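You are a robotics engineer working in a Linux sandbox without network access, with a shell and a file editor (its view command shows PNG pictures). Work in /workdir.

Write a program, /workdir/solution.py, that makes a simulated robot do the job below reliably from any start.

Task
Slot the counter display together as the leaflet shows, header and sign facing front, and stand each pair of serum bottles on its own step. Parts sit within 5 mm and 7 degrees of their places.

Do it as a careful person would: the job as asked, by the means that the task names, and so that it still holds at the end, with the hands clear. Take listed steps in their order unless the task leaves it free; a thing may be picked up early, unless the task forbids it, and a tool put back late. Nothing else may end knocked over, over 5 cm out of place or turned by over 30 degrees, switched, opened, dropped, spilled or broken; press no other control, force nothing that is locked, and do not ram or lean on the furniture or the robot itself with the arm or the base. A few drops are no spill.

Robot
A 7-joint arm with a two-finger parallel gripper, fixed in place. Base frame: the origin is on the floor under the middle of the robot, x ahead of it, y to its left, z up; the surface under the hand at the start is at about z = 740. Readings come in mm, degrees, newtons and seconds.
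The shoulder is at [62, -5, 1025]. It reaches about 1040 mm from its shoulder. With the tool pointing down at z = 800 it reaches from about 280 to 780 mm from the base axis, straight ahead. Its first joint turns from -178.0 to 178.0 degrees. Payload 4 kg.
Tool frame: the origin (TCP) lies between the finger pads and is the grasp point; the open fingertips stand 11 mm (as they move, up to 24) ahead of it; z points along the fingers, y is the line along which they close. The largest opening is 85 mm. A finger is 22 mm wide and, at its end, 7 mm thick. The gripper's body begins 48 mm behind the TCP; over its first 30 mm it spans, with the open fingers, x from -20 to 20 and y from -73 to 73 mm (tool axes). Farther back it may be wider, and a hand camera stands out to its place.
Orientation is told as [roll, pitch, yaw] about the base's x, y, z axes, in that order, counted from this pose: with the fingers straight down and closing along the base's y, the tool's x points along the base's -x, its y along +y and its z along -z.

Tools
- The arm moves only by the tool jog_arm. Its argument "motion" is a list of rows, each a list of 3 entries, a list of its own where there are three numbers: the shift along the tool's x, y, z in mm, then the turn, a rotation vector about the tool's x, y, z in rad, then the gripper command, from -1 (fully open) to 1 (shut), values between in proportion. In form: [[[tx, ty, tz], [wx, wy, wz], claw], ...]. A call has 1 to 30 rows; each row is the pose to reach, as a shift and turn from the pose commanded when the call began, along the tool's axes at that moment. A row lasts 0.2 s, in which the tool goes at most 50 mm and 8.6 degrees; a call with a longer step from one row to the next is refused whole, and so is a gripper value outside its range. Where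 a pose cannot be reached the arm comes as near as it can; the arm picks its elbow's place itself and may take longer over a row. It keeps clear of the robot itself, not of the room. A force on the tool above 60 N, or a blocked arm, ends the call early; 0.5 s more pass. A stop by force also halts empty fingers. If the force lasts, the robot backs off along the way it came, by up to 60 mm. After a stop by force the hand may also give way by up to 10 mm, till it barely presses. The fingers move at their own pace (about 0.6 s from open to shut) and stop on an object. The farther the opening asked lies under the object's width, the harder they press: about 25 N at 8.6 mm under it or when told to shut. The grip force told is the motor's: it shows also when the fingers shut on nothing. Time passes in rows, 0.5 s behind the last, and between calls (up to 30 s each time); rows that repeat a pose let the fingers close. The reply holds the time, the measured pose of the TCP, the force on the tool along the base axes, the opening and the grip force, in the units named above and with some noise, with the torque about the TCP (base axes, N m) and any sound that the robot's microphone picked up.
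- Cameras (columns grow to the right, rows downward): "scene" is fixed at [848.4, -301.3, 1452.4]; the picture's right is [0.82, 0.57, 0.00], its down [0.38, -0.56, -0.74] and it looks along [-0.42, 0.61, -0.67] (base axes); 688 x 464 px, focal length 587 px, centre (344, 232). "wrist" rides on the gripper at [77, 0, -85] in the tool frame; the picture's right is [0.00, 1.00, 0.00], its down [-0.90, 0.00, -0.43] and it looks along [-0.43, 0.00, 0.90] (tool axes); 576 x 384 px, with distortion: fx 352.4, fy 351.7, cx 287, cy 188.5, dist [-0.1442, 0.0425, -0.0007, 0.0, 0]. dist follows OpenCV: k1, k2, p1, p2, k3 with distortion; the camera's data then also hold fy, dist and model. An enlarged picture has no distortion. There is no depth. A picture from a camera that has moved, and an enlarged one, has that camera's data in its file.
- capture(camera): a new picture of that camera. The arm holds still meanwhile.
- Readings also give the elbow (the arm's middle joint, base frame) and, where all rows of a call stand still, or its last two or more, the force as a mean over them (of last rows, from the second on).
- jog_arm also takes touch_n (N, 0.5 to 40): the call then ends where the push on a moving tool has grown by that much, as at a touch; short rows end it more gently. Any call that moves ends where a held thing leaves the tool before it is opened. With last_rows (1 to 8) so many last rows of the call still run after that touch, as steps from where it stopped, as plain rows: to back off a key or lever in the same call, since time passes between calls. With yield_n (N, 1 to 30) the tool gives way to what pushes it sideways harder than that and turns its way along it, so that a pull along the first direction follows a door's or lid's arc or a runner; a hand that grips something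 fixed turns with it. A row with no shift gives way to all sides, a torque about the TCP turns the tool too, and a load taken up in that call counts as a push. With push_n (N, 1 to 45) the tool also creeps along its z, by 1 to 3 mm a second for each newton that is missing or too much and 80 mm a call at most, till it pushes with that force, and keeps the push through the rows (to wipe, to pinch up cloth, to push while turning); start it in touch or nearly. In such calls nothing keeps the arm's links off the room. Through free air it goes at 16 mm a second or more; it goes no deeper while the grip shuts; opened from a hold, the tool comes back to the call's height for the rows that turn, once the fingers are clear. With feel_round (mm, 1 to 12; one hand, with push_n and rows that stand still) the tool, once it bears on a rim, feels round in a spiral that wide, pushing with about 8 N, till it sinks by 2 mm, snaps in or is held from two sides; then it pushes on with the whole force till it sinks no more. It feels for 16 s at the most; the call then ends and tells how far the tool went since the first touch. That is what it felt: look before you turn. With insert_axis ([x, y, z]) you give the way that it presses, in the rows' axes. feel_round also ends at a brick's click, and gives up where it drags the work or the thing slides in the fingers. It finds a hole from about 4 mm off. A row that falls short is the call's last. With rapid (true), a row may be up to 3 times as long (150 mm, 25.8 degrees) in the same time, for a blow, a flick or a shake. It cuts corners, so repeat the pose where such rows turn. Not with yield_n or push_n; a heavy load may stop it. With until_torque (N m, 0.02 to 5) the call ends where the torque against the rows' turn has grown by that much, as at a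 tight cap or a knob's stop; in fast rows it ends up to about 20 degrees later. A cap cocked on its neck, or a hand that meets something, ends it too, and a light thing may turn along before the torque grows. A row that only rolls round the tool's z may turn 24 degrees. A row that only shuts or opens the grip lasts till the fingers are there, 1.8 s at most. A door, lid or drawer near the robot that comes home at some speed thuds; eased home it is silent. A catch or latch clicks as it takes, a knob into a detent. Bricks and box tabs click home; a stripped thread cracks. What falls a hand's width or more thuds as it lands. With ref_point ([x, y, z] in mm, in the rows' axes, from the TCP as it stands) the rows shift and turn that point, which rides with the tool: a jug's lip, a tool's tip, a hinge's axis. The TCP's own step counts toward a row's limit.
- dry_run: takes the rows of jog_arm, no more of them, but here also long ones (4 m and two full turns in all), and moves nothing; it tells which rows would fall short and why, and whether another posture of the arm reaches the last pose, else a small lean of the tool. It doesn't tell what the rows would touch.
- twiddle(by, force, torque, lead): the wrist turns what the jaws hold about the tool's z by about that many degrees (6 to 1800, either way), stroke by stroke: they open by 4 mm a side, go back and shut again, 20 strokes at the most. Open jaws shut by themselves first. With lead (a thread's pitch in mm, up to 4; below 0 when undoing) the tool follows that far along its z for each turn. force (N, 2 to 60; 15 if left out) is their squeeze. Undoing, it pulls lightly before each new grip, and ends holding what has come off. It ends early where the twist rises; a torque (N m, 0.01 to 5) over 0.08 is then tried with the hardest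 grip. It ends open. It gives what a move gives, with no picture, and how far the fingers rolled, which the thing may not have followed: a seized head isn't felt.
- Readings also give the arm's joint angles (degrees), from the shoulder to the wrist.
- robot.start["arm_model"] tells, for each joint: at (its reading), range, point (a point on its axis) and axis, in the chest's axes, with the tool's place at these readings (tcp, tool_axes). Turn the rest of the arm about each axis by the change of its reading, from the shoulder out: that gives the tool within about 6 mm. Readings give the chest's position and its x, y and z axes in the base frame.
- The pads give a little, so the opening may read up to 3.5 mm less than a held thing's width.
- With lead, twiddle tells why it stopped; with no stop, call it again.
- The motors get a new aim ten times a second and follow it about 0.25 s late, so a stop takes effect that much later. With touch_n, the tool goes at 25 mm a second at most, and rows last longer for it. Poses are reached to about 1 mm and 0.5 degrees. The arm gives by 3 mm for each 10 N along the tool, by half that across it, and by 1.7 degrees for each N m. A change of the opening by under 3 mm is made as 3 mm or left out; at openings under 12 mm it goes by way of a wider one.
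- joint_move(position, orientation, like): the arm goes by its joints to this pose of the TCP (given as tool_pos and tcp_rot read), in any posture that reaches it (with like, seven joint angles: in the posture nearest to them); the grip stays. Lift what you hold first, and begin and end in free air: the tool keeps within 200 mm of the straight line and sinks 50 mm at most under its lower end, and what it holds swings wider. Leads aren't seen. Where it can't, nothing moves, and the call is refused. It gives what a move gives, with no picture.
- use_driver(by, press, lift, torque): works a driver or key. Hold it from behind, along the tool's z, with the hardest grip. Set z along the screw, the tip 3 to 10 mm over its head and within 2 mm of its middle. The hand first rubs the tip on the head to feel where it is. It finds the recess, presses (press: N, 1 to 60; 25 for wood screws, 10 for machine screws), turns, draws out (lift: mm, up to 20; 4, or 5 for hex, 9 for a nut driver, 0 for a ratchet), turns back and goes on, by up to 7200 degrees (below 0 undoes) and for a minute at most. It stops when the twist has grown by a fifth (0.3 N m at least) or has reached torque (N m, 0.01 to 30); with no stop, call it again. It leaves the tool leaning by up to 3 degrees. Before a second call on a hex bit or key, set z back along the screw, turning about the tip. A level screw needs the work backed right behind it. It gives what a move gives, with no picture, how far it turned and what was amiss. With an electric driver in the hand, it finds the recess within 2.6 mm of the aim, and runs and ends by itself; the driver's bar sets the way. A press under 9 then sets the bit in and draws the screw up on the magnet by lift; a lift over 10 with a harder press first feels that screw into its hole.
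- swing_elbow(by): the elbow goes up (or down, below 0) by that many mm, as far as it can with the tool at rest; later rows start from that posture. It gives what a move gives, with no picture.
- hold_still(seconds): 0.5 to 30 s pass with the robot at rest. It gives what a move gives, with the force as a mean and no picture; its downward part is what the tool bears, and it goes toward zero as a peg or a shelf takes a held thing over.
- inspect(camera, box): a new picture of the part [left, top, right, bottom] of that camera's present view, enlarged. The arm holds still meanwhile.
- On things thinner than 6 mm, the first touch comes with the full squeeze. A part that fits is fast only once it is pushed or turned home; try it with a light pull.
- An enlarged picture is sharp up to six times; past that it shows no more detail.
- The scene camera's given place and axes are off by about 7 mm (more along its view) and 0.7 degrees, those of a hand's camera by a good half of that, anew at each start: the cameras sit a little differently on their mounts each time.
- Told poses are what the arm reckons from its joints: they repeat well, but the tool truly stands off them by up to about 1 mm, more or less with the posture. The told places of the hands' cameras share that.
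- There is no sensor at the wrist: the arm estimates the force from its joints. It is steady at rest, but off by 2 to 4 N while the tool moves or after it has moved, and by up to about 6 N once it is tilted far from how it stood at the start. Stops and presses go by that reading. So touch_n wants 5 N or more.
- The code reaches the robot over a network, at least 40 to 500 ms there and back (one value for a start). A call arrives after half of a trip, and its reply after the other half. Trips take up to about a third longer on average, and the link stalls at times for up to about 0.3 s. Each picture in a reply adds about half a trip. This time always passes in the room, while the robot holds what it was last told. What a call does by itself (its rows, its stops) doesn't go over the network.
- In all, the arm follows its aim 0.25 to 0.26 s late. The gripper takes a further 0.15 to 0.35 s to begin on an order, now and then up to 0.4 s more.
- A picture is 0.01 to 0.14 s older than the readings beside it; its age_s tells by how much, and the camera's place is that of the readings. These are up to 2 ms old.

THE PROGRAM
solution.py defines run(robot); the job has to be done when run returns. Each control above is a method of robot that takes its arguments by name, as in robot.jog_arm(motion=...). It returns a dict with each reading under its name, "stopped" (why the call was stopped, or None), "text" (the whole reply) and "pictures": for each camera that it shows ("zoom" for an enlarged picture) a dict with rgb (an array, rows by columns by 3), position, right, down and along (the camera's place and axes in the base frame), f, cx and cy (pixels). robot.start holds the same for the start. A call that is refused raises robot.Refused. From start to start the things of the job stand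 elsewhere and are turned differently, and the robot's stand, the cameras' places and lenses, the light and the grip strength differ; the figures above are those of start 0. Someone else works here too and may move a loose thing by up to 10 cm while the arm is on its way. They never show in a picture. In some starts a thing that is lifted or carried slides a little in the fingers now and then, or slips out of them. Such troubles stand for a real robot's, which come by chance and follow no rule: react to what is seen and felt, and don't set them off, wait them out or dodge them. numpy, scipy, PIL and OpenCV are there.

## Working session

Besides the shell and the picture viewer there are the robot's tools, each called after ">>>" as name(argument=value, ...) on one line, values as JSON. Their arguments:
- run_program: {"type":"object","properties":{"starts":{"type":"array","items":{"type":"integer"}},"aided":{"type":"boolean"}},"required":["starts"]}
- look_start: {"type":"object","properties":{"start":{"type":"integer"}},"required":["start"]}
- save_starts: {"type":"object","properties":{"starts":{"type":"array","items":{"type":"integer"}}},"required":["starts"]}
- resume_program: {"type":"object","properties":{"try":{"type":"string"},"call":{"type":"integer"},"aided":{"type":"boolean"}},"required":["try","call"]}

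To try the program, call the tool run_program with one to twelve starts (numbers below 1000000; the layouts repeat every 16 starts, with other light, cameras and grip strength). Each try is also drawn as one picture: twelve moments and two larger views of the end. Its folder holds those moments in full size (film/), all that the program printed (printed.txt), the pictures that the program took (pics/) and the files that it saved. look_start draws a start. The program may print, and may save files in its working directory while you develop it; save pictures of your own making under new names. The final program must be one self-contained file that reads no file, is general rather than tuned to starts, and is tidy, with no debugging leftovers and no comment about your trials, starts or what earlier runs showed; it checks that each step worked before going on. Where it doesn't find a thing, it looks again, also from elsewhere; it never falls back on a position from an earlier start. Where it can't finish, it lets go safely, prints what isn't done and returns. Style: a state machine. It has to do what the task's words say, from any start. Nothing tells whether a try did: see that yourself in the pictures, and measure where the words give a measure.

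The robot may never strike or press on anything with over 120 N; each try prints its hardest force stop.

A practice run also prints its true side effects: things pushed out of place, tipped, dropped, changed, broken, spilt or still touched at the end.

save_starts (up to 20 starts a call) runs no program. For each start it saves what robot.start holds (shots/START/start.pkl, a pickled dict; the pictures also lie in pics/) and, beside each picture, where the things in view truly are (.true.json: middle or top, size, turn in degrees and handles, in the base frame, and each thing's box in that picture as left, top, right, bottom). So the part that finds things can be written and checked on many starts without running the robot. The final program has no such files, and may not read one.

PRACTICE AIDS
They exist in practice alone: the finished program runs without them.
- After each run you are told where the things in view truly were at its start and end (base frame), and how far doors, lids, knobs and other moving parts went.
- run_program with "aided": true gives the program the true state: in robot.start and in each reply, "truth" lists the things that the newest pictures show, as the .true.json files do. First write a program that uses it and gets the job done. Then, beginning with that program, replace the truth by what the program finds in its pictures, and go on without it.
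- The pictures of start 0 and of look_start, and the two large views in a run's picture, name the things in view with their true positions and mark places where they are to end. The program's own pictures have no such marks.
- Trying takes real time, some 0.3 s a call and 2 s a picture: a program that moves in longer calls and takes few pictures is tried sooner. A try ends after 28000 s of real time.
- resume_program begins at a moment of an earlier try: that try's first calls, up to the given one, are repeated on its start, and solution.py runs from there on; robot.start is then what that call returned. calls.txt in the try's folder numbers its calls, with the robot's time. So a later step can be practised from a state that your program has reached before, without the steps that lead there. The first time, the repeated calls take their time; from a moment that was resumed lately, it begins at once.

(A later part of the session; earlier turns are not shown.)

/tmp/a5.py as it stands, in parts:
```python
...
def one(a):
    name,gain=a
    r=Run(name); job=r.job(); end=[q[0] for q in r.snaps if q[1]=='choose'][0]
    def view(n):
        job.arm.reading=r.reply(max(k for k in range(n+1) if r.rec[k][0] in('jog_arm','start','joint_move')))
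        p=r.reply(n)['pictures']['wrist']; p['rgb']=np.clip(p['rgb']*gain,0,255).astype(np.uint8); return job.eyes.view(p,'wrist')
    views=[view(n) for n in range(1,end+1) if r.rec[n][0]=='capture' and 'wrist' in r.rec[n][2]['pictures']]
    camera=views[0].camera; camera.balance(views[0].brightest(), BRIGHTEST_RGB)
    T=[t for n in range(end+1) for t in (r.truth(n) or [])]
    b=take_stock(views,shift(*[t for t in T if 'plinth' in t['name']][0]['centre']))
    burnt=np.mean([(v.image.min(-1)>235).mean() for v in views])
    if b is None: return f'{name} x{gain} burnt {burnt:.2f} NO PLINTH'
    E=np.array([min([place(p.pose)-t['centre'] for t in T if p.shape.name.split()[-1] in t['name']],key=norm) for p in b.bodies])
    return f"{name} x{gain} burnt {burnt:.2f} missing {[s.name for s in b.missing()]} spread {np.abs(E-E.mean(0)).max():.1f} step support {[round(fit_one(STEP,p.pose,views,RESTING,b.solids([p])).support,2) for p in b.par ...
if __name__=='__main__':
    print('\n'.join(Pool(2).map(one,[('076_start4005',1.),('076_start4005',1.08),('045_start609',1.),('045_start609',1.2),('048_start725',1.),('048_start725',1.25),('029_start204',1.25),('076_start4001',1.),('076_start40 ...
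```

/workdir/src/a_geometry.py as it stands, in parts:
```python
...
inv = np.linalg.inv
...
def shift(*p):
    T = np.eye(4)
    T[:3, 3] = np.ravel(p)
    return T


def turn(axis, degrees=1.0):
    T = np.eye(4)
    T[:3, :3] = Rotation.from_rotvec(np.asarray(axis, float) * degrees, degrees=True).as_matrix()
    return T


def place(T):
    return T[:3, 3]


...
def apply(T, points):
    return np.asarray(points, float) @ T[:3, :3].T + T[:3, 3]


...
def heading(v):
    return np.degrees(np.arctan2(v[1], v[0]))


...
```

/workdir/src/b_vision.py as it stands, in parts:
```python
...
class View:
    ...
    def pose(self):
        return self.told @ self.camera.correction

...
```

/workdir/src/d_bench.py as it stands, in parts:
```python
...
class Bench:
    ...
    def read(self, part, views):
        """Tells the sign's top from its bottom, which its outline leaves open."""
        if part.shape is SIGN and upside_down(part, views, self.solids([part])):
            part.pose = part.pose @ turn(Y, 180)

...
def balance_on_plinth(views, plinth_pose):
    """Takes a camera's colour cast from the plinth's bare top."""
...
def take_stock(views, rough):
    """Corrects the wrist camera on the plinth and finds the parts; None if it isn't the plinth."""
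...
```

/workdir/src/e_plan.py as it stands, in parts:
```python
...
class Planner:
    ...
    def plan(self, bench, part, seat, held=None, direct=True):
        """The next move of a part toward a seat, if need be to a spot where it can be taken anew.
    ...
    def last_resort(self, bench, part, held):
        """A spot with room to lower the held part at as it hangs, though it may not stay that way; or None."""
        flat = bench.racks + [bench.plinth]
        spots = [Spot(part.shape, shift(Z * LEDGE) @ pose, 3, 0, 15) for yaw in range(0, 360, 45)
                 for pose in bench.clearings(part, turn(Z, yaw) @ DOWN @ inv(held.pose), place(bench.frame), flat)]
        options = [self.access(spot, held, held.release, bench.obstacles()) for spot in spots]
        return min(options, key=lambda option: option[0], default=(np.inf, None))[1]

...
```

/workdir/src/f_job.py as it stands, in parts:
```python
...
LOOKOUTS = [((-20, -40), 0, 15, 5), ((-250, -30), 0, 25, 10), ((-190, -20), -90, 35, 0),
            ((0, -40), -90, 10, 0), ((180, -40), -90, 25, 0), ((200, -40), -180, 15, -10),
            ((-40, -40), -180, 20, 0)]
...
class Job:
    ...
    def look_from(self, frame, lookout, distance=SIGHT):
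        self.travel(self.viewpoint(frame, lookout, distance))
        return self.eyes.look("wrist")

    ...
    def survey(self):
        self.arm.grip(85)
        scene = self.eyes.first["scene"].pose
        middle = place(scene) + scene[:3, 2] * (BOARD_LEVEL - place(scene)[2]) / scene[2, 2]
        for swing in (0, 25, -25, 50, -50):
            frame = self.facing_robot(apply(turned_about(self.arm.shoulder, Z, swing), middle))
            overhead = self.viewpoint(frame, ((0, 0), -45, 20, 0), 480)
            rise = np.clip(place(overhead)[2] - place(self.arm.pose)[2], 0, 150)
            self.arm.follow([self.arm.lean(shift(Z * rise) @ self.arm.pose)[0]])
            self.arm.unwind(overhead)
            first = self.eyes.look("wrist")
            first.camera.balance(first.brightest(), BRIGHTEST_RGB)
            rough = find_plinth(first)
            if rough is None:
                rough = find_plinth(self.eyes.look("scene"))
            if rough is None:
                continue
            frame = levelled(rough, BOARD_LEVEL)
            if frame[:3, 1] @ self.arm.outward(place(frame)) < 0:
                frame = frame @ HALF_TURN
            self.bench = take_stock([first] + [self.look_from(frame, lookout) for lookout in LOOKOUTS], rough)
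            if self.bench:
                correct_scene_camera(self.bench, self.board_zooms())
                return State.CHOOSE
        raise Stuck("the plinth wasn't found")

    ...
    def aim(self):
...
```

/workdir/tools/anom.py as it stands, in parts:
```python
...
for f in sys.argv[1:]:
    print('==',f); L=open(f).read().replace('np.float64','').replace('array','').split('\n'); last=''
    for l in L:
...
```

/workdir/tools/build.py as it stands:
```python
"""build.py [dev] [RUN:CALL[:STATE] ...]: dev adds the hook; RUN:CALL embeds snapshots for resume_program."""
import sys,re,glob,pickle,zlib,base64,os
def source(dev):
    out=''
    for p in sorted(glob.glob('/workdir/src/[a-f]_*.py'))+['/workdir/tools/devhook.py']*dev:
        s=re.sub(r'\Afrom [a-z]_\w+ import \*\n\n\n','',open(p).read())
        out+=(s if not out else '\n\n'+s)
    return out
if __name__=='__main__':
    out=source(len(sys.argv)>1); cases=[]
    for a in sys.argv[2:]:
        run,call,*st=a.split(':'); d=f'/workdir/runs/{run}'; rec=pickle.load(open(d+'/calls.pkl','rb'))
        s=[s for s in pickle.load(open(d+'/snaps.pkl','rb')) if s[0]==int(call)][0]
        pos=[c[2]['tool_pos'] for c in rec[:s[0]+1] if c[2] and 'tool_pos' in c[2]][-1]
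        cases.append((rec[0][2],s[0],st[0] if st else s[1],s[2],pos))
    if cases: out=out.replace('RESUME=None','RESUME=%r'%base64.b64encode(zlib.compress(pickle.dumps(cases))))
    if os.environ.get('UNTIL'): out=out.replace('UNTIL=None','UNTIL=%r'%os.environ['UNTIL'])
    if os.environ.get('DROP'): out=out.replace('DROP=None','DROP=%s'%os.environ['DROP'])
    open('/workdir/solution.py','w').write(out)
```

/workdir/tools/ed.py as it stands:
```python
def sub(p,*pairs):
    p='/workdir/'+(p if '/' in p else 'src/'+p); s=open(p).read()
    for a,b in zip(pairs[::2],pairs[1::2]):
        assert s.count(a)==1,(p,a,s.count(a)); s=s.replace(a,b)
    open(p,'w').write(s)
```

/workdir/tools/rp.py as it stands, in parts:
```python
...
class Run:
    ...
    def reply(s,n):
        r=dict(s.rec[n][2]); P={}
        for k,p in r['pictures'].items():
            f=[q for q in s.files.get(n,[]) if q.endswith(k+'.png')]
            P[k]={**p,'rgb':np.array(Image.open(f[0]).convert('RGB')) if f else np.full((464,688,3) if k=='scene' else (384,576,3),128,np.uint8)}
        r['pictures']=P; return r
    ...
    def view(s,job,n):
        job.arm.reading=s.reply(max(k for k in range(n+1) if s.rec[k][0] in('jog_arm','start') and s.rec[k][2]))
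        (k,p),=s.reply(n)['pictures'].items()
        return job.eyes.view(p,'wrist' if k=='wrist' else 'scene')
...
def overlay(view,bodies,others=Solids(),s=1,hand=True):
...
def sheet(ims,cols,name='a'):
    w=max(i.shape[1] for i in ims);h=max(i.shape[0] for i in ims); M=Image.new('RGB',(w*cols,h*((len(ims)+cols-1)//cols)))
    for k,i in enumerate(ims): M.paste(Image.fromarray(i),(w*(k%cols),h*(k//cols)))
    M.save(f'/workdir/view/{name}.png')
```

```bash
cd /workdir && cat > /tmp/a6.py <<'EOF'
from rp import *
r=Run('076_start4015'); job=r.job(69,'aim'); r.n=69; job.arm.reading=r.reply(69)
try: print('aim ->',job.aim(),'plinth',place(job.bench.plinth.pose),'frame',place(job.bench.frame),'target',job.plan.target.name,apply(inv(job.bench.frame),place(job.plan.target.pose)))
except Exception as e: print('aim',repr(e),'plinth',place(job.bench.plinth.pose),'frame',place(job.bench.frame))
for name in ('076_start4001','071_start3030'):
    r=Run(name)
    for call,st,_ in [s for s in r.snaps if s[1]=='aim'][:7]:
        out=[]
        for swing in (0,45,-87):
            job=r.job(call,'aim'); job.arm.reading=r.reply(call); part=job.plan.part
            held=replace(job.held,pose=job.held.pose@turn(Y,swing)); t=time.time()
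            s=job.planner.last_resort(job.bench,part,held)
            out.append(None if s is None else apply(inv(job.bench.frame),place(s.pose)).round().tolist())
        print(name,call,part.shape.name,out,'%.1fs'%(time.time()-t))
EOF
PYTHONPATH=tools:$PYTHONPATH python /tmp/a6.py
```

```text
aim -> State.PUT_BACK plinth [709.02 248.35 758.64] frame [708.38 248.62 745.62] target right side [70.57  9.75 82.05]
076_start4001 34 side [[-185.0, -95.0, 126.0], [-65.0, -1.0, 169.0], [-185.0, -117.0, 146.0]] 0.4s
076_start4001 42 side [[-185.0, -91.0, 126.0], [-65.0, -1.0, 169.0], [-184.0, -106.0, 146.0]] 0.4s
076_start4001 67 side [[-5.0, -5.0, 126.0], [-65.0, -1.0, 169.0], [-200.0, -72.0, 146.0]] 0.4s
076_start4001 92 step [[-185.0, -65.0, 65.0], [301.0, -119.0, 126.0], [-155.0, -11.0, 143.0]] 0.3s
076_start4001 117 step [[-170.0, -65.0, 65.0], [316.0, -89.0, 126.0], [-170.0, -11.0, 143.0]] 0.4s
076_start4001 142 step [[-170.0, -63.0, 81.0], [-170.0, -60.0, 134.0], [-170.0, -29.0, 143.0]] 0.4s
076_start4001 167 header [[-155.0, -23.0, 111.0], [-155.0, -28.0, 159.0], [-155.0, -43.0, 154.0]] 0.4s
071_start3030 34 side [[-5.0, -5.0, 126.0], [-5.0, -1.0, 169.0], [-5.0, -27.0, 146.0]] 0.4s
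071_start3030 59 side [[-5.0, -5.0, 126.0], [-5.0, -1.0, 169.0], [-5.0, -27.0, 146.0]] 0.4s
071_start3030 84 step [[-5.0, -5.0, 65.0], [-5.0, 16.0, 126.0], [-170.0, -11.0, 143.0]] 0.4s
071_start3030 132 step [[280.0, -65.0, 65.0], [302.0, -74.0, 126.0], [-185.0, -11.0, 143.0]] 0.4s
071_start3030 157 step [[175.0, 10.0, 65.0], [175.0, -29.0, 126.0], [-185.0, -11.0, 143.0]] 0.4s
```

```bash
cd /workdir && cat > /tmp/e4.py <<'EOF'
from ed import sub
sub('src/f_job.py','''            self.bench = take_stock([first] + [self.look_from(frame, lookout) for lookout in LOOKOUTS], rough)
            if self.bench:
''','''            views = [first] + [self.look_from(frame, lookout) for lookout in LOOKOUTS]
            self.bench = take_stock(views, rough)
            if not self.bench:      # in glaring light the plinth's colour is burnt out
                balance_on_plinth(views, rough)
                self.bench = take_stock(views, rough)
            if self.bench:
''')
s=open('/tmp/a5.py').read()
s=s.replace("b=take_stock(views,shift(*[t for t in T if 'plinth' in t['name']][0]['centre']))","rough=shift(*[t for t in T if 'plinth' in t['name']][0]['centre'])@turn(Z,-45)@shift(8,-6,0); b=take_stock(views,rough)\n    if not b: balance_on_plinth(views,rough); b=take_stock(views,rough)")
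a=s.index("[('076_start4005',1.)"); e=s.index("],1)))")
s=s[:a]+"[('076_start4005',1.08),('076_start4005',1.16),('045_start609',1.45),('070_start3018',1.6)"+s[e:]
open('/tmp/a5.py','w').write(s)
EOF
PYTHONPATH=tools:$PYTHONPATH python /tmp/e4.py; PYTHONPATH=tools:$PYTHONPATH python /tmp/a5.py | sed 's/np.float64//g'; UNTIL="front step" python tools/build.py dev 076_start4015:55:choose 076_start4015:69:aim
```

```text
076_start4005 x1.08 burnt 0.37 missing ['step'] spread 1.2 step support [(0.77), (0.77)]
076_start4005 x1.16 burnt 0.41 missing ['step', 'step', 'pink bottle'] spread 1.4 step support [(0.73)]
045_start609 x1.45 burnt 0.25 missing [] spread 1.7 step support [(0.9), (0.93), (0.81)]
070_start3018 x1.6 burnt 0.31 missing [] spread 1.9 step support [(0.86), (0.85), (0.75)]
```

>>> resume_program(try="076_start4015", call=55, aided=true)

```text
start 4015: the program ran to its end; ended at 231 s after 65 calls; force stops 0; side effects: none; picture: runs/077_start4015/film.png
truly, at the start (base frame, mm): display side middle [383.0, 397.0, 824.0], turned -45.0 degrees; display side middle [341.0, 440.0, 824.0], turned -45.0 degrees; display step middle [783.0, 217.0, 763.0], turned -45.0 degrees; serum bottle middle [502.0, 184.0, 782.0], turned -126.0 degrees; serum bottle middle [376.0, 291.0, 782.0], turned -95.0 degrees; display step middle [726.0, 161.0, 763.0], turned -45.0 degrees; serum bottle middle [598.0, 97.0, 782.0], turned -76.0 degrees; serum bottle middle [458.0, 209.0, 782.0], turned -45.0 degrees; display step middle [670.0, 104.0, 763.0], turned -45.0 degrees; serum bottle middle [417.0, 250.0, 782.0], turned -70.0 degrees; serum bottle middle [540.0, 127.0, 782.0], turned 5.0 degrees; display header middle [433.0, 574.0, 800.0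], turned -45.0 degrees; display sign middle [277.0, 511.0, 769.0], turned -45.0 degrees
truly, at the end (base frame, mm): display side middle [514.0, 402.0, 830.0], turned -46.0 degrees; display side middle [613.0, 304.0, 830.0], turned -46.0 degrees; display step middle [783.0, 217.0, 763.0], turned -45.0 degrees; serum bottle middle [503.0, 183.0, 782.0], turned -126.0 degrees; serum bottle middle [377.0, 291.0, 782.0], turned -95.0 degrees; display step middle [727.0, 160.0, 763.0], turned -45.0 degrees; serum bottle middle [598.0, 96.0, 782.0], turned -76.0 degrees; serum bottle middle [459.0, 209.0, 782.0], turned -45.0 degrees; display step middle [670.0, 103.0, 763.0], turned -45.0 degrees; serum bottle middle [418.0, 250.0, 782.0], turned -70.0 degrees; serum bottle middle [541.0, 127.0, 782.0], turned 5.0 degrees; display header middle [433.0, 574.0, 800.0], turned -45.0 degrees; display sign middle [278.0, 510.0, 769.0], turned -45.0 degrees; display plinth middle [557.0, 346.0, 761.0], turned -46.0 degrees; display work board middle [529.0, 316.0, 750.0], turned -45.0 degrees; display leaflet middle [757.0, 521.0, 873.0], turned -46.0 degrees
Not done: front step, middle step, top step, header, left purple bottle, right purple bottle, left yellow bottle, right yellow bottle, left pink bottle, right pink bottle, sign
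```

>>> resume_program(try="076_start4015", call=69, aided=true)

```text
start 4015: the program ran to its end; ended at 540 s after 229 calls; force stops 0; side effects: none; picture: runs/078_start4015/film.png
truly, at the start (base frame, mm): display side middle [383.0, 397.0, 824.0], turned -45.0 degrees; display side middle [341.0, 440.0, 824.0], turned -45.0 degrees; display step middle [783.0, 217.0, 763.0], turned -45.0 degrees; serum bottle middle [502.0, 184.0, 782.0], turned -126.0 degrees; serum bottle middle [376.0, 291.0, 782.0], turned -95.0 degrees; display step middle [726.0, 161.0, 763.0], turned -45.0 degrees; serum bottle middle [598.0, 97.0, 782.0], turned -76.0 degrees; serum bottle middle [458.0, 209.0, 782.0], turned -45.0 degrees; display step middle [670.0, 104.0, 763.0], turned -45.0 degrees; serum bottle middle [417.0, 250.0, 782.0], turned -70.0 degrees; serum bottle middle [540.0, 127.0, 782.0], turned 5.0 degrees; display header middle [433.0, 574.0, 800.0], turned -45.0 degrees; display sign middle [277.0, 511.0, 769.0], turned -45.0 degrees
truly, at the end (base frame, mm): display side middle [673.0, 312.0, 830.0], turned -51.0 degrees; display side middle [762.0, 201.0, 830.0], turned -51.0 degrees; display step middle [921.0, 101.0, 763.0], turned -51.0 degrees; serum bottle middle [639.0, 95.0, 782.0], turned -132.0 degrees; serum bottle middle [524.0, 214.0, 782.0], turned -100.0 degrees; display step middle [860.0, 50.0, 763.0], turned -50.0 degrees; serum bottle middle [725.0, -1.0, 782.0], turned -81.0 degrees; serum bottle middle [597.0, 125.0, 782.0], turned -51.0 degrees; display step middle [798.0, 0.0, 763.0], turned -51.0 degrees; serum bottle middle [561.0, 169.0, 782.0], turned -76.0 degrees; serum bottle middle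 [671.0, 35.0, 782.0], turned -1.0 degrees; display header middle [610.0, 493.0, 801.0], turned -51.0 degrees; display sign middle [446.0, 442.0, 769.0], turned -51.0 degrees; display plinth middle [711.0, 251.0, 761.0], turned -51.0 degrees; display work board middle [678.0, 224.0, 750.0], turned -51.0 degrees; display leaflet middle [768.0, 526.0, 873.0], turned -49.0 degrees
Not done: front step, middle step, top step, header, left purple bottle, right purple bottle, left yellow bottle, right yellow bottle, left pink bottle, right pink bottle, sign
```

```bash
cd /workdir && cp tools/final_074.py.txt solution.py; for d in runs/077_* runs/078_*; do echo == $d; cut -c1-190 $d/log.txt | head -40; done
```

```text
== runs/077_start4015
55 0s choose>approach right side cost 6.7 to 'right side' lean 0.0 0.0 tilt 36 30 w78
55 127s approach>grasp  fit 1430/0.87 err(2.3 0.1 -1.3) tilt 6/6
59 136s grasp>lift w 78.1 look 335/0.92/0.89
69 144s aim>insert slip(0.2 0.2 1.5 -0.5 -0.2 -0.1) fit 1479/0.97 err(2.1 -0.4 -1.0) tilt 1/0 | base fit 872/0.98 err(2.7 -0.5 -1.7) tilt 0/0
71 151s insert>release stops [] left -0.2 F(1.8 3.5 6.0) misses 0
78 155s verify>choose misfit(-0.8 0.9 0.4) 0.1 fit 1318/0.95 err(2.6 -0.4 -1.5) tilt 0/0
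80 155s choose>approach left side cost 0.9 to 'left side' lean 0.0 0.0 tilt 28 0 w6
80 162s approach>search  fit 1669/0.22 err(-38.7 5.5 -4.9) tilt 24/6
84 176s search>choose missing [] side(-152.5 -73.5 76.9)t6 err(2.4 -0.6 -2.0) tilt 0/0 cpu21
93 176s choose>approach left side cost 0.2 to 'left side' lean 0.0 0.0 tilt 6 0 w6
93 204s approach>grasp  fit 1155/0.96 err(2.2 -1.0 -2.0) tilt 6/6
97 212s grasp>lift w 5.9 look 220/0.94/0.88
107 215s aim>insert slip(0.3 0.9 -0.7 -0.2 0.1 -0.0) fit 1072/0.95 err(2.4 -0.6 -1.2) tilt 0/0 | base fit 1296/0.99 err(1.9 -1.0 -1.9) tilt 0/0
109 222s insert>release stops [] left 1.0 F(-2.6 -3.3 6.8) misses 0
116 227s verify>choose misfit(-0.1 -1.1 0.9) 0.2 fit 1063/0.97 err(1.6 -0.6 -1.0) tilt 0/0
118 227s choose>approach front step cost 1.3 to 'front step' lean 0.0 0.0 tilt 0 0 w44
== runs/078_start4015
69 181s aim>put_back slip(15.8 0.3 7.0 -0.6 -87.3 -0.0) fit 1608/0.94 err(44.3 27.2 78.7) tilt 88/4 | base fit 634/0.21 err(2.7 -1.3 -2.1) tilt 0/0 cpu18
   ! 78 None ['heard: thud'] F [-0.2, -0.4, -2.3] w 85.1
75 208s put_back>search 
79 222s search>choose missing [] head(-249.4 78.2 52.9)t5 side(0.7 -13.3 29.0)t90 side(-164.4 -72.7 76.1)t4 err(2.1 -0.9 -2.3) tilt 0/0 cpu34
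88 222s choose>approach right side cost 13.9 to '' lean 0.0 0.0 tilt 15 75 w55s at(-220.1 -85.6 92.0)t90
88 259s approach>grasp  fit 976/0.85 err(1.8 -0.7 -2.7) tilt 90/90
92 272s grasp>lift w 55.9 look 354/0.90/0.90
107 287s aim>insert slip(-6.6 -0.4 0.8 -0.1 3.1 -0.0) fit 1251/0.94 err(1.7 -1.0 -0.9) tilt 90/90 | base fit 0/0.00 err(1.5 -0.7 -2.9) tilt 0/0
109 295s insert>release stops [] left 1.3 F(-5.7 1.6 4.7) misses 0
116 300s verify>choose misfit(0.1 -1.0 0.3) 0.5 fit 1544/0.96 err(1.7 -1.2 -1.4) tilt 90/90
118 300s choose>approach right side cost 6.4 to 'right side' lean 0.0 0.0 tilt 45 45 w6
118 308s approach>grasp  fit 1296/0.96 err(2.3 -1.3 -2.3) tilt 90/90
122 317s grasp>lift w 5.9 look 147/0.89/0.83
133 329s aim>carry slip(-15.5 -0.9 19.7 -0.1 -14.7 0.0) fit 800/0.99 err(2.6 -0.9 -2.6) tilt 15/15 | base fit 520/1.00 err(2.6 -0.8 -2.1) tilt 0/0
136 334s aim>insert slip(-0.3 -0.3 0.8 -0.0 -0.0 0.1) fit 1030/0.98 err(2.4 -0.1 -2.4) tilt 1/1 | base fit 657/0.93 err(2.8 -0.9 -2.1) tilt 0/0
138 340s insert>release stops [] left -0.4 F(-1.3 1.7 2.4) misses 0
145 345s verify>choose misfit(0.7 -1.1 0.2) 0.1 fit 1098/0.98 err(3.2 -1.1 -1.8) tilt 0/0
147 345s choose>approach left side cost 0.3 to 'left side' lean 0.0 0.0 tilt 6 4 w6
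147 356s approach>search  fit 1358/0.32 err(-12.7 4.1 -11.4) tilt 2/6
152 370s search>choose missing [] head(-249.3 79.0 51.9)t5 side(-151.8 -68.9 76.0)t6 err(2.4 -0.7 -2.4) tilt 0/0 cpu21
161 370s choose>approach left side cost 0.4 to 'left side' lean 0.0 0.0 tilt 7 4 w6
161 398s approach>grasp  fit 1109/0.97 err(2.1 0.2 -3.7) tilt 6/6
165 406s grasp>lift w 5.9 look 164/0.91/0.88
175 410s aim>carry slip(-2.5 0.5 2.6 -0.2 4.3 0.1) fit 970/0.97 err(1.8 -0.4 -1.9) tilt 4/4 | base fit 955/0.99 err(1.5 -1.2 -1.8) tilt 0/0
178 414s aim>insert slip(-0.0 0.3 0.4 -0.1 -0.1 -0.0) fit 1168/0.92 err(1.7 -0.6 -1.1) tilt 0/1 | base fit 369/0.99 err(1.8 -1.7 -2.3) tilt 0/0
180 422s insert>aim stops [12.6, 12.6] left 35.2 F(-1.4 1.1 -1.5) misses 1
187 422s aim>insert slip(0.2 0.2 -1.8 0.1 -0.1 0.1) fit 1144/0.91 err(2.7 -0.5 -0.3) tilt 0/1 | base fit 376/0.99 err(2.3 -1.9 -2.8) tilt 0/0
189 430s insert>aim stops [14.5, 14.7] left 35.1 F(0.5 1.7 -0.7) misses 2
196 430s aim>insert slip(0.1 -0.2 1.5 0.1 -0.4 -0.1) fit 1166/0.87 err(1.2 -0.1 -1.6) tilt 0/0 | base fit 372/0.99 err(2.4 -1.9 -2.9) tilt 0/0
198 438s insert>aim stops [13.0, 13.1] left 34.7 F(-0.5 2.4 -1.8) misses 3
205 438s aim>insert slip(-0.2 0.1 -0.9 -0.3 -0.1 0.1) fit 1156/0.92 err(2.0 -0.1 0.1) tilt 0/0 | base fit 380/1.00 err(2.5 -2.1 -2.9) tilt 0/0
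207 446s insert>aim stops [13.9, 13.9] left 35.7 F(-1.2 -0.2 -0.2) misses 4
214 446s aim>insert slip(0.2 -0.0 0.8 0.1 -0.4 -0.1) fit 1160/0.91 err(2.5 -0.6 -0.6) tilt 0/1 | base fit 373/1.00 err(2.6 -2.1 -3.0) tilt 0/0
216 455s insert>aim stops [13.1, 13.1] left 35.3 F(-1.1 1.1 -0.3) misses 5
223 455s aim>insert slip(0.3 0.0 -0.8 0.0 -0.1 0.0) fit 1170/0.91 err(2.2 0.2 -0.4) tilt 0/0 | base fit 380/0.99 err(2.7 -2.1 -3.0) tilt 0/0
225 463s insert>aim stops [13.9, 13.9] left 35.1 F(-1.3 0.3 -1.9) misses 6
232 463s aim>insert slip(0.3 0.2 0.4 -0.1 -0.3 0.0) fit 1087/0.92 err(2.0 0.0 -0.6) tilt 0/1 | base fit 377/0.99 err(2.5 -2.1 -3.2) tilt 0/0
234 471s insert>aim stops [13.5, 13.5] left 34.9 F(-0.7 0.7 -1.0) misses 7
241 471s aim>insert slip(-0.2 0.1 -1.0 -0.4 -0.5 0.0) fit 1113/0.92 err(2.6 -0.5 0.9) tilt 1/0 | base fit 384/0.99 err(2.6 -2.1 -3.1) tilt 0/0
243 479s insert>carry stops [14.4, 14.3] left 35.1 F(-1.2 2.9 -2.6) misses 0
```

```bash
cd /workdir && cut -c1-190 runs/078_start4015/log.txt | sed -n 41,60p; grep -n "SIDE_SLOT\|SIDE_Y\|SIDE_X" src/a_geometry.py | cut -c1-170; cat > /tmp/a7.py <<'EOF'
from rp import *
r=Run('078_start4015'); print([(s[0],s[1]) for s in r.snaps if 100<s[0]<135])
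N=[s[0] for s in r.snaps if s[1]=='insert'][3]; job=r.job(N,'insert'); b=job.bench
print('est plinth',place(b.plinth.pose),heading(b.plinth.pose[:3,0]),'target',place(job.plan.target.pose),heading(job.plan.target.pose[:3,0]), 'part',place(job.plan.part.pose),heading(job.plan.part.pose[:3,0]))
for n in range(N-1,N+19):
    name,args,q=r.rec[n][:3]
    if 'tool_pos' in q: print(n,len(args.get('motion',[])),q['tool_pos'],q['tcp_rot'],q['ft_force'],(q['stopped'] or '')[:30])
    elif name=='capture': print(n,[(t['name'][8:],np.round(t['centre'],1).tolist(),{k:v for k,v in t.items() if k.startswith(('turn','yaw','tilt'))}) for t in q['truth'] if 'side' in t['name'] or 'plinth' in t['name']])
sheet([cv2.resize(overlay(r.view(job,n),[b.plinth,job.plan.part]),(688,464)) for n in (N-1,N)],2)
EOF
PYTHONPATH=tools:$PYTHONPATH python /tmp/a7.py
```

```text
251 481s aim>insert slip(-0.1 -0.1 1.3 0.4 -0.3 0.0) fit 1055/0.95 err(2.3 -0.2 -0.9) tilt 1/1 | base fit 380/0.95 err(2.2 -1.4 -1.8) tilt 0/0
253 487s insert>release stops [] left 1.0 F(-1.4 0.4 4.6) misses 0
260 491s verify>search misfit(-0.7 0.0 1.2) 0.3 fit 1194/0.96 err(2.0 -0.5 -1.1) tilt 0/0
262 506s search>choose missing [] head(-248.8 79.1 52.1)t5 err(2.1 -1.2 -2.4) tilt 0/0
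271 506s choose>approach left side cost 0.3 to 'left side' lean 0.0 0.0 tilt 4 4 w6
271 514s approach>grasp  fit 1222/0.95 err(2.1 -0.4 -1.5) tilt 0/0
275 523s grasp>lift w 5.9 look 169/0.90/0.83
285 526s aim>insert slip(-0.1 0.8 -0.5 -0.2 -0.0 0.1) fit 921/0.97 err(2.2 -0.2 -1.7) tilt 0/0 | base fit 941/0.99 err(1.6 -1.2 -1.9) tilt 0/0
287 532s insert>release stops [] left 0.6 F(-0.8 2.5 2.1) misses 0
294 537s verify>choose misfit(-0.3 -0.3 0.7) 0.5 fit 959/0.96 err(2.6 -0.6 -1.0) tilt 0/0
296 537s choose>approach front step cost 1.6 to 'front step' lean 0.0 0.0 tilt 10 10 w44
271:SIDE_X, SIDE_Y, SIDE_SLOT_FLOOR = 70.0, 9.3, -7.0       # in the plinth's frame
281:    return [(x + dx, bottom + dz) for x in (-SIDE_X, SIDE_X) for dx, dz in notch]
288:    slots = [((x, SIDE_Y, 13), Y, 93, 6.7, 3.7, 4.0) for x in (-SIDE_X, SIDE_X)]
[(104, 'lift'), (105, 'carry'), (107, 'aim'), (109, 'insert'), (114, 'release'), (116, 'verify'), (118, 'choose'), (118, 'approach'), (122, 'grasp'), (130, 'lift'), (131, 'carry'), (133, 'aim')]
est plinth [711.32 248.03 758.2 ] -51.18134665532534 target [503.84 363.9  821.62] -50.65898109848957 part [504.55 361.77 858.73] -50.24316662889213
188 [('side', [503.0, 364.0, 859.0], {'yaw': -50.0, 'tilt': 1}), ('side', [761.0, 201.0, 830.0], {'yaw': -51.0, 'tilt': 0}), ('plinth', [711.0, 251.0, 761.0], {'yaw': -51.0, 'tilt': 0})]
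190 2 [532.0, 388.3, 867.3] [0.2, 0.2, -140.6] [0.4, 0.3, 0.0] 
191 1 [531.4, 387.5, 867.8] [-0.5, -0.2, -140.6] [-0.3, 0.0, 0.7] 
192 1 [531.3, 387.5, 867.8] [0.2, 0.2, -140.6] [-1.2, 0.7, 0.2] 
193 1 [532.1, 388.6, 868.1] [-0.5, -0.1, -140.6] [-0.7, 0.6, 0.0] 
194 4 [531.8, 387.8, 866.3] [-0.5, -0.2, -140.6] [-0.7, 0.4, -0.6] stopped in row 3: the force on
195 4 [531.3, 388.3, 866.5] [0.2, 0.2, -140.6] [1.2, 1.0, -1.5] stopped in row 3: the force on
196 3 [531.4, 387.0, 886.9] [-0.2, 0.1, -140.2] [0.5, 1.7, -0.7] 
197 [('side', [502.0, 365.0, 857.0], {'yaw': -50.0, 'tilt': 0}), ('side', [761.0, 201.0, 830.0], {'yaw': -51.0, 'tilt': 0}), ('plinth', [711.0, 251.0, 761.0], {'yaw': -51.0, 'tilt': 0})]
199 2 [533.0, 386.2, 868.7] [-0.3, 0.1, -140.7] [-0.1, 0.7, 1.0] 
200 1 [533.8, 387.0, 869.1] [-0.1, 0.6, -140.7] [-0.6, 0.5, -0.5] 
201 1 [533.8, 386.9, 869.6] [-0.1, 0.6, -140.7] [-0.5, 0.6, -0.7] 
202 1 [533.1, 386.2, 869.5] [-0.3, 0.1, -140.2] [-0.6, 0.9, -0.3] 
203 4 [533.1, 387.3, 866.3] [0.2, -0.1, -140.7] [-1.9, 0.2, -0.9] stopped in row 4: the force on
204 4 [534.1, 386.7, 866.4] [-0.2, 0.2, -140.7] [-1.2, 1.3, -0.7] stopped in row 3: the force on
205 3 [533.1, 386.4, 888.0] [-0.1, 0.6, -140.7] [-0.5, 2.4, -1.8] 
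206 [('side', [504.0, 364.0, 857.0], {'yaw': -51.0, 'tilt': 0}), ('side', [761.0, 201.0, 830.0], {'yaw': -51.0, 'tilt': 0}), ('plinth', [711.0, 251.0, 761.0], {'yaw': -51.0, 'tilt': 0})]
```

View /workdir/view/a.png

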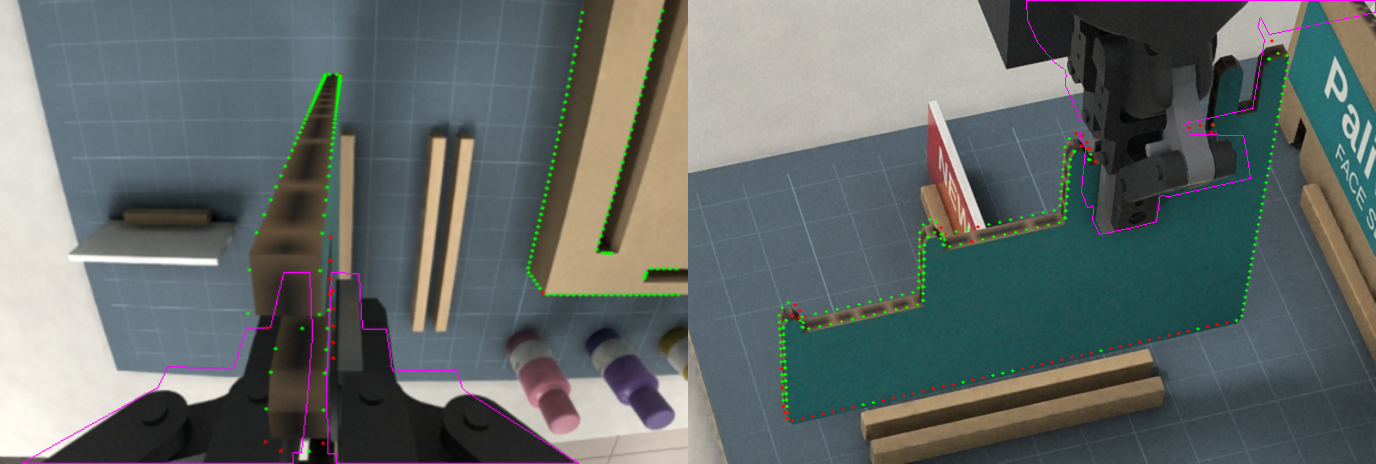

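```bash
cd /workdir && python tools/build.py && cp solution.py tools/final_079.py.txt && awk 'length>120' solution.py; diff tools/final_074.py.txt solution.py | grep -c '^[<>]'; grep -nE "open\(|pickle|truth|_Spy|DROP|RESUME" solution.py
```

```text
53
```

>>> run_program(starts=[5000,5001,5002,5003,5004,5005,5006,5007])

```text
start 5000: the program ran to its end; ended at 720 s after 456 calls; force stops 0; side effects: none; picture: runs/079_start5000/film.png
truly, at the start (base frame, mm): display side middle [383.0, 468.0, 824.0], turned -45.0 degrees; display side middle [341.0, 511.0, 824.0], turned -45.0 degrees; display step middle [783.0, 288.0, 763.0], turned -45.0 degrees; serum bottle middle [499.0, 239.0, 782.0], turned -20.0 degrees; serum bottle middle [376.0, 362.0, 782.0], turned -95.0 degrees; display step middle [726.0, 231.0, 763.0], turned -45.0 degrees; serum bottle middle [581.0, 157.0, 782.0], turned 30.0 degrees; serum bottle middle [458.0, 280.0, 782.0], turned -45.0 degrees; display step middle [670.0, 175.0, 763.0], turned -45.0 degrees; serum bottle middle [417.0, 321.0, 782.0], turned -70.0 degrees; serum bottle middle [540.0, 198.0, 782.0], turned 5.0 degrees; display header middle [433.0, 645.0, 800.0], turned -45.0 degrees; display sign middle [277.0, 581.0, 769.0], turned -45.0 degrees; display work board middle [528.0, 387.0, 750.0], turned -45.0 degrees; display plinth middle [557.0, 416.0, 761.0], turned -45.0 degrees
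truly, at the end (base frame, mm): display side middle [612.0, 375.0, 830.0], turned -45.0 degrees; display side middle [513.0, 474.0, 830.0], turned -45.0 degrees; display step middle [594.0, 456.0, 867.0], turned -45.0 degrees; serum bottle middle [541.0, 358.0, 850.0], turned -22.0 degrees; serum bottle middle [497.0, 404.0, 850.0], turned -94.0 degrees; display step middle [557.0, 419.0, 837.0], turned -45.0 degrees; serum bottle middle [579.0, 397.0, 880.0], turned 56.0 degrees; serum bottle middle [535.0, 441.0, 880.0], turned -41.0 degrees; display step middle [519.0, 381.0, 807.0], turned -45.0 degrees; serum bottle middle [573.0, 478.0, 910.0], turned -68.0 degrees; serum bottle middle [617.0, 434.0, 910.0], turned 34.0 degrees; display header middle [620.0, 481.0, 912.0], turned -45.0 degrees; display sign middle [487.0, 349.0, 781.0], turned -45.0 degrees; display work board middle [528.0, 387.0, 750.0], turned -45.0 degrees; display plinth middle [556.0, 417.0, 761.0], turned -45.0 degrees
The display stands complete.

start 5001: the program ran to its end; ended at 475 s after 353 calls; force stops 0; side effects: none; picture: runs/079_start5001/film.png
truly, at the start (base frame, mm): display side middle [348.0, 503.0, 824.0], turned -45.0 degrees; display side middle [305.0, 546.0, 824.0], turned -45.0 degrees; display step middle [747.0, 323.0, 763.0], turned -45.0 degrees; serum bottle middle [464.0, 274.0, 782.0], turned -20.0 degrees; serum bottle middle [341.0, 397.0, 782.0], turned -95.0 degrees; display step middle [691.0, 267.0, 763.0], turned -45.0 degrees; serum bottle middle [546.0, 192.0, 782.0], turned 30.0 degrees; serum bottle middle [423.0, 315.0, 782.0], turned -45.0 degrees; display step middle [634.0, 210.0, 763.0], turned -45.0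 degrees; serum bottle middle [397.0, 351.0, 782.0], turned -71.0 degrees; serum bottle middle [505.0, 233.0, 782.0], turned 5.0 degrees; display header middle [397.0, 680.0, 800.0], turned -45.0 degrees; display sign middle [242.0, 617.0, 769.0], turned -45.0 degrees; display work board middle [493.0, 422.0, 750.0], turned -45.0 degrees; display plinth middle [522.0, 451.0, 761.0], turned -45.0 degrees
truly, at the end (base frame, mm): display side middle [578.0, 408.0, 830.0], turned -45.0 degrees; display side middle [479.0, 508.0, 830.0], turned -45.0 degrees; display step middle [560.0, 489.0, 867.0], turned -45.0 degrees; serum bottle middle [507.0, 392.0, 850.0], turned -4.0 degrees; serum bottle middle [463.0, 436.0, 850.0], turned -99.0 degrees; display step middle [522.0, 452.0, 837.0], turned -45.0 degrees; serum bottle middle [545.0, 429.0, 880.0], turned 56.0 degrees; serum bottle middle [500.0, 475.0, 880.0], turned -45.0 degrees; display step middle [485.0, 415.0, 807.0], turned -45.0 degrees; serum bottle middle [537.0, 511.0, 910.0], turned -121.0 degrees; serum bottle middle [582.0, 466.0, 910.0], turned 19.0 degrees; display header middle [586.0, 514.0, 912.0], turned -45.0 degrees; display sign middle [452.0, 382.0, 781.0], turned -45.0 degrees; display work board middle [493.0, 422.0, 750.0], turned -45.0 degrees; display plinth middle [522.0, 451.0, 761.0], turned -45.0 degrees
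The display stands complete.

start 5002: the program ran to its end; ended at 811 s after 442 calls; force stops 0; side effects: none; picture: runs/079_start5002/film.png
truly, at the start (base frame, mm): display side middle [454.0, 468.0, 824.0], turned -45.0 degrees; display side middle [412.0, 511.0, 824.0], turned -45.0 degrees; display step middle [853.0, 288.0, 763.0], turned -45.0 degrees; serum bottle middle [570.0, 239.0, 782.0], turned -20.0 degrees; serum bottle middle [436.0, 355.0, 782.0], turned 142.0 degrees; display step middle [797.0, 231.0, 763.0], turned -45.0 degrees; serum bottle middle [652.0, 157.0, 782.0], turned 30.0 degrees; serum bottle middle [529.0, 280.0, 782.0], turned -45.0 degrees; display step middle [740.0, 175.0, 763.0], turned -45.0 degrees; serum bottle middle [488.0, 321.0, 782.0], turned -70.0 degrees; serum bottle middle [611.0, 198.0, 782.0], turned 5.0 degrees; display header middle [503.0, 645.0, 800.0], turned -45.0 degrees; display sign middle [348.0, 581.0, 769.0], turned -45.0 degrees
truly, at the end (base frame, mm): display side middle [682.0, 373.0, 830.0], turned -45.0 degrees; display side middle [582.0, 471.0, 830.0], turned -45.0 degrees; display step middle [663.0, 453.0, 867.0], turned -44.0 degrees; serum bottle middle [612.0, 356.0, 850.0], turned -20.0 degrees; serum bottle middle [567.0, 399.0, 850.0], turned 145.0 degrees; display step middle [626.0, 416.0, 837.0], turned -45.0 degrees; serum bottle middle [649.0, 394.0, 880.0], turned 42.0 degrees; serum bottle middle [604.0, 438.0, 880.0], turned -21.0 degrees; display step middle [589.0, 377.0, 807.0], turned -45.0 degrees; serum bottle middle [639.0, 475.0, 910.0], turned -63.0 degrees; serum bottle middle [685.0, 430.0, 910.0], turned -1.0 degrees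; display header middle [688.0, 479.0, 912.0], turned -45.0 degrees; display sign middle [558.0, 346.0, 781.0], turned -45.0 degrees; display work board middle [597.0, 385.0, 750.0], turned -45.0 degrees; display plinth middle [626.0, 415.0, 761.0], turned -45.0 degrees
The display stands complete.

start 5003: the program ran to its end; ended at 486 s after 353 calls; force stops 0; side effects: none; picture: runs/079_start5003/film.png
truly, at the start (base frame, mm): display side middle [313.0, 468.0, 824.0], turned -45.0 degrees; display side middle [270.0, 511.0, 824.0], turned -45.0 degrees; display step middle [712.0, 288.0, 763.0], turned -45.0 degrees; serum bottle middle [429.0, 239.0, 782.0], turned -20.0 degrees; serum bottle middle [280.0, 369.0, 782.0], turned 105.0 degrees; display step middle [655.0, 231.0, 763.0], turned -45.0 degrees; serum bottle middle [511.0, 157.0, 782.0], turned 30.0 degrees; serum bottle middle [385.0, 287.0, 782.0], turned 91.0 degrees; display step middle [599.0, 175.0, 763.0], turned -45.0 degrees; serum bottle middle [346.0, 321.0, 782.0], turned -70.0 degrees; serum bottle middle [470.0, 198.0, 782.0], turned 5.0 degrees; display header middle [362.0, 645.0, 800.0], turned -45.0 degrees; display sign middle [206.0, 581.0, 769.0], turned -45.0 degrees; display work board middle [458.0, 387.0, 750.0], turned -45.0 degrees; display plinth middle [486.0, 416.0, 761.0], turned -45.0 degrees
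truly, at the end (base frame, mm): display side middle [543.0, 374.0, 830.0], turned -45.0 degrees; display side middle [443.0, 473.0, 830.0], turned -45.0 degrees; display step middle [524.0, 456.0, 867.0], turned -45.0 degrees; serum bottle middle [473.0, 357.0, 850.0], turned 0.0 degrees; serum bottle middle [428.0, 402.0, 850.0], turned 85.0 degrees; display step middle [487.0, 417.0, 837.0], turned -44.0 degrees; serum bottle middle [511.0, 395.0, 880.0], turned 63.0 degrees; serum bottle middle [465.0, 439.0, 880.0], turned 90.0 degrees; display step middle [450.0, 380.0, 807.0], turned -45.0 degrees; serum bottle middle [502.0, 478.0, 910.0], turned -71.0 degrees; serum bottle middle [548.0, 433.0, 910.0], turned 23.0 degrees; display header middle [549.0, 480.0, 912.0], turned -45.0 degrees; display sign middle [417.0, 347.0, 781.0], turned -45.0 degrees; display work board middle [457.0, 386.0, 750.0], turned -45.0 degrees; display plinth middle [486.0, 416.0, 761.0], turned -45.0 degrees
The display stands complete.

start 5004: the program ran to its end; ended at 578 s after 353 calls; force stops 0; side effects: none; picture: runs/079_start5004/film.png
truly, at the start (base frame, mm): display side middle [419.0, 433.0, 824.0], turned -45.0 degrees; display side middle [376.0, 475.0, 824.0], turned -45.0 degrees; display step middle [818.0, 252.0, 763.0], turned -45.0 degrees; serum bottle middle [549.0, 211.0, 782.0], turned 156.0 degrees; serum bottle middle [419.0, 337.0, 782.0], turned -121.0 degrees; display step middle [762.0, 196.0, 763.0], turned -45.0 degrees; serum bottle middle [640.0, 124.0, 782.0], turned -106.0 degrees; serum bottle middle [494.0, 245.0, 782.0], turned -45.0 degrees; display step middle [705.0, 139.0, 763.0], turned -45.0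 degrees; serum bottle middle [453.0, 286.0, 782.0], turned -70.0 degrees; serum bottle middle [576.0, 163.0, 782.0], turned 5.0 degrees; display header middle [468.0, 610.0, 800.0], turned -45.0 degrees; display sign middle [313.0, 546.0, 769.0], turned -45.0 degrees; display work board middle [564.0, 351.0, 750.0], turned -45.0 degrees; display plinth middle [593.0, 380.0, 761.0], turned -45.0 degrees
truly, at the end (base frame, mm): display side middle [649.0, 336.0, 830.0], turned -45.0 degrees; display side middle [550.0, 435.0, 830.0], turned -45.0 degrees; display step middle [631.0, 417.0, 867.0], turned -45.0 degrees; serum bottle middle [579.0, 319.0, 850.0], turned 164.0 degrees; serum bottle middle [534.0, 364.0, 850.0], turned -125.0 degrees; display step middle [593.0, 380.0, 837.0], turned -45.0 degrees; serum bottle middle [616.0, 357.0, 880.0], turned -84.0 degrees; serum bottle middle [570.0, 402.0, 880.0], turned -33.0 degrees; display step middle [557.0, 342.0, 807.0], turned -45.0 degrees; serum bottle middle [609.0, 440.0, 910.0], turned -57.0 degrees; serum bottle middle [653.0, 395.0, 910.0], turned 19.0 degrees; display header middle [656.0, 442.0, 912.0], turned -45.0 degrees; display sign middle [524.0, 310.0, 781.0], turned -45.0 degrees; display work board middle [563.0, 351.0, 750.0], turned -45.0 degrees; display plinth middle [593.0, 379.0, 761.0], turned -45.0 degrees
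The display stands complete.

start 5005: the program ran to its end; ended at 516 s after 365 calls; force stops 0; side effects: none; picture: runs/079_start5005/film.png
truly, at the start (base frame, mm): display side middle [206.0, 503.0, 824.0], turned -45.0 degrees; display side middle [164.0, 546.0, 824.0], turned -45.0 degrees; display step middle [606.0, 323.0, 763.0], turned -45.0 degrees; serum bottle middle [341.0, 281.0, 782.0], turned 108.0 degrees; serum bottle middle [199.0, 397.0, 782.0], turned -95.0 degrees; display step middle [549.0, 267.0, 763.0], turned -45.0 degrees; serum bottle middle [404.0, 192.0, 782.0], turned 30.0 degrees; serum bottle middle [282.0, 330.0, 782.0], turned -7.0 degrees; display step middle [493.0, 210.0, 763.0], turned -45.0 degrees; serum bottle middle [248.0, 375.0, 782.0], turned 91.0 degrees; serum bottle middle [363.0, 233.0, 782.0], turned 5.0 degrees; display header middle [256.0, 680.0, 800.0], turned -45.0 degrees; display sign middle [100.0, 617.0, 769.0], turned -45.0 degrees
truly, at the end (base frame, mm): display side middle [440.0, 408.0, 830.0], turned -45.0 degrees; display side middle [341.0, 506.0, 830.0], turned -45.0 degrees; display step middle [422.0, 489.0, 867.0], turned 135.0 degrees; serum bottle middle [324.0, 436.0, 850.0], turned 117.0 degrees; serum bottle middle [370.0, 390.0, 850.0], turned -123.0 degrees; display step middle [385.0, 451.0, 837.0], turned 135.0 degrees; serum bottle middle [362.0, 475.0, 880.0], turned 59.0 degrees; serum bottle middle [407.0, 429.0, 880.0], turned -20.0 degrees; display step middle [347.0, 414.0, 807.0], turned 135.0 degrees; serum bottle middle [443.0, 466.0, 910.0], turned 78.0 degrees; serum bottle middle [399.0, 511.0, 910.0], turned 17.0 degrees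; display header middle [447.0, 514.0, 912.0], turned -45.0 degrees; display sign middle [314.0, 381.0, 781.0], turned -45.0 degrees; display work board middle [352.0, 422.0, 750.0], turned -45.0 degrees; display plinth middle [383.0, 450.0, 761.0], turned -45.0 degrees
The display stands complete.

start 5006: the program ran to its end; ended at 736 s after 405 calls; force stops 0; side effects: none; picture: runs/079_start5006/film.png
truly, at the start (base frame, mm): display side middle [277.0, 574.0, 824.0], turned -45.0 degrees; display side middle [235.0, 617.0, 824.0], turned -45.0 degrees; display step middle [677.0, 394.0, 763.0], turned -45.0 degrees; serum bottle middle [393.0, 345.0, 782.0], turned -20.0 degrees; serum bottle middle [257.0, 493.0, 782.0], turned 98.0 degrees; display step middle [620.0, 337.0, 763.0], turned -45.0 degrees; serum bottle middle [475.0, 263.0, 782.0], turned 30.0 degrees; serum bottle middle [352.0, 386.0, 782.0], turned -45.0 degrees; display step middle [564.0, 281.0, 763.0], turned -45.0 degrees; serum bottle middle [311.0, 427.0, 782.0], turned -70.0 degrees; serum bottle middle [438.0, 291.0, 782.0], turned 114.0 degrees; display header middle [327.0, 751.0, 800.0], turned -45.0 degrees; display sign middle [171.0, 687.0, 769.0], turned -45.0 degrees; display work board middle [422.0, 493.0, 750.0], turned -45.0 degrees; display plinth middle [451.0, 522.0, 761.0], turned -45.0 degrees
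truly, at the end (base frame, mm): display side middle [510.0, 480.0, 830.0], turned -45.0 degrees; display side middle [410.0, 579.0, 830.0], turned -45.0 degrees; display step middle [492.0, 561.0, 867.0], turned 135.0 degrees; serum bottle middle [394.0, 508.0, 850.0], turned -14.0 degrees; serum bottle middle [440.0, 463.0, 850.0], turned 80.0 degrees; display step middle [455.0, 523.0, 837.0], turned 135.0 degrees; serum bottle middle [477.0, 502.0, 880.0], turned 38.0 degrees; serum bottle middle [431.0, 547.0, 880.0], turned -101.0 degrees; display step middle [417.0, 486.0, 807.0], turned 135.0 degrees; serum bottle middle [514.0, 538.0, 910.0], turned -86.0 degrees; serum bottle middle [469.0, 583.0, 910.0], turned 160.0 degrees; display header middle [517.0, 586.0, 912.0], turned -45.0 degrees; display sign middle [384.0, 453.0, 781.0], turned -45.0 degrees; display work board middle [422.0, 493.0, 750.0], turned -45.0 degrees; display plinth middle [453.0, 522.0, 761.0], turned -45.0 degrees
The display stands complete.

start 5007: the program ran to its end; ended at 542 s after 351 calls; force stops 0; side effects: none; picture: runs/079_start5007/film.png
truly, at the start (base frame, mm): display side middle [383.0, 397.0, 824.0], turned -45.0 degrees; display side middle [341.0, 440.0, 824.0], turned -45.0 degrees; display step middle [783.0, 217.0, 763.0], turned -45.0 degrees; serum bottle middle [502.0, 184.0, 782.0], turned -126.0 degrees; serum bottle middle [376.0, 291.0, 782.0], turned -95.0 degrees; display step middle [726.0, 161.0, 763.0], turned -45.0 degrees; serum bottle middle [598.0, 97.0, 782.0], turned -76.0 degrees; serum bottle middle [458.0, 209.0, 782.0], turned -45.0 degrees; display step middle [670.0, 104.0, 763.0], turned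 -45.0 degrees; serum bottle middle [417.0, 250.0, 782.0], turned -70.0 degrees; serum bottle middle [540.0, 127.0, 782.0], turned 5.0 degrees; display header middle [433.0, 574.0, 800.0], turned -45.0 degrees; display sign middle [277.0, 511.0, 769.0], turned -45.0 degrees; display work board middle [528.0, 316.0, 750.0], turned -45.0 degrees; display plinth middle [557.0, 345.0, 761.0], turned -45.0 degrees
truly, at the end (base frame, mm): display side middle [613.0, 304.0, 830.0], turned -45.0 degrees; display side middle [514.0, 403.0, 830.0], turned -45.0 degrees; display step middle [595.0, 385.0, 867.0], turned -45.0 degrees; serum bottle middle [543.0, 289.0, 850.0], turned -117.0 degrees; serum bottle middle [497.0, 333.0, 850.0], turned -117.0 degrees; display step middle [558.0, 348.0, 837.0], turned -45.0 degrees; serum bottle middle [581.0, 325.0, 880.0], turned -55.0 degrees; serum bottle middle [534.0, 371.0, 880.0], turned -22.0 degrees; display step middle [520.0, 311.0, 807.0], turned -45.0 degrees; serum bottle middle [572.0, 409.0, 910.0], turned -61.0 degrees; serum bottle middle [618.0, 363.0, 910.0], turned 34.0 degrees; display header middle [621.0, 409.0, 912.0], turned -45.0 degrees; display sign middle [489.0, 278.0, 781.0], turned -45.0 degrees; display work board middle [528.0, 316.0, 750.0], turned -45.0 degrees; display plinth middle [558.0, 347.0, 761.0], turned -45.0 degrees
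The display stands complete.
```

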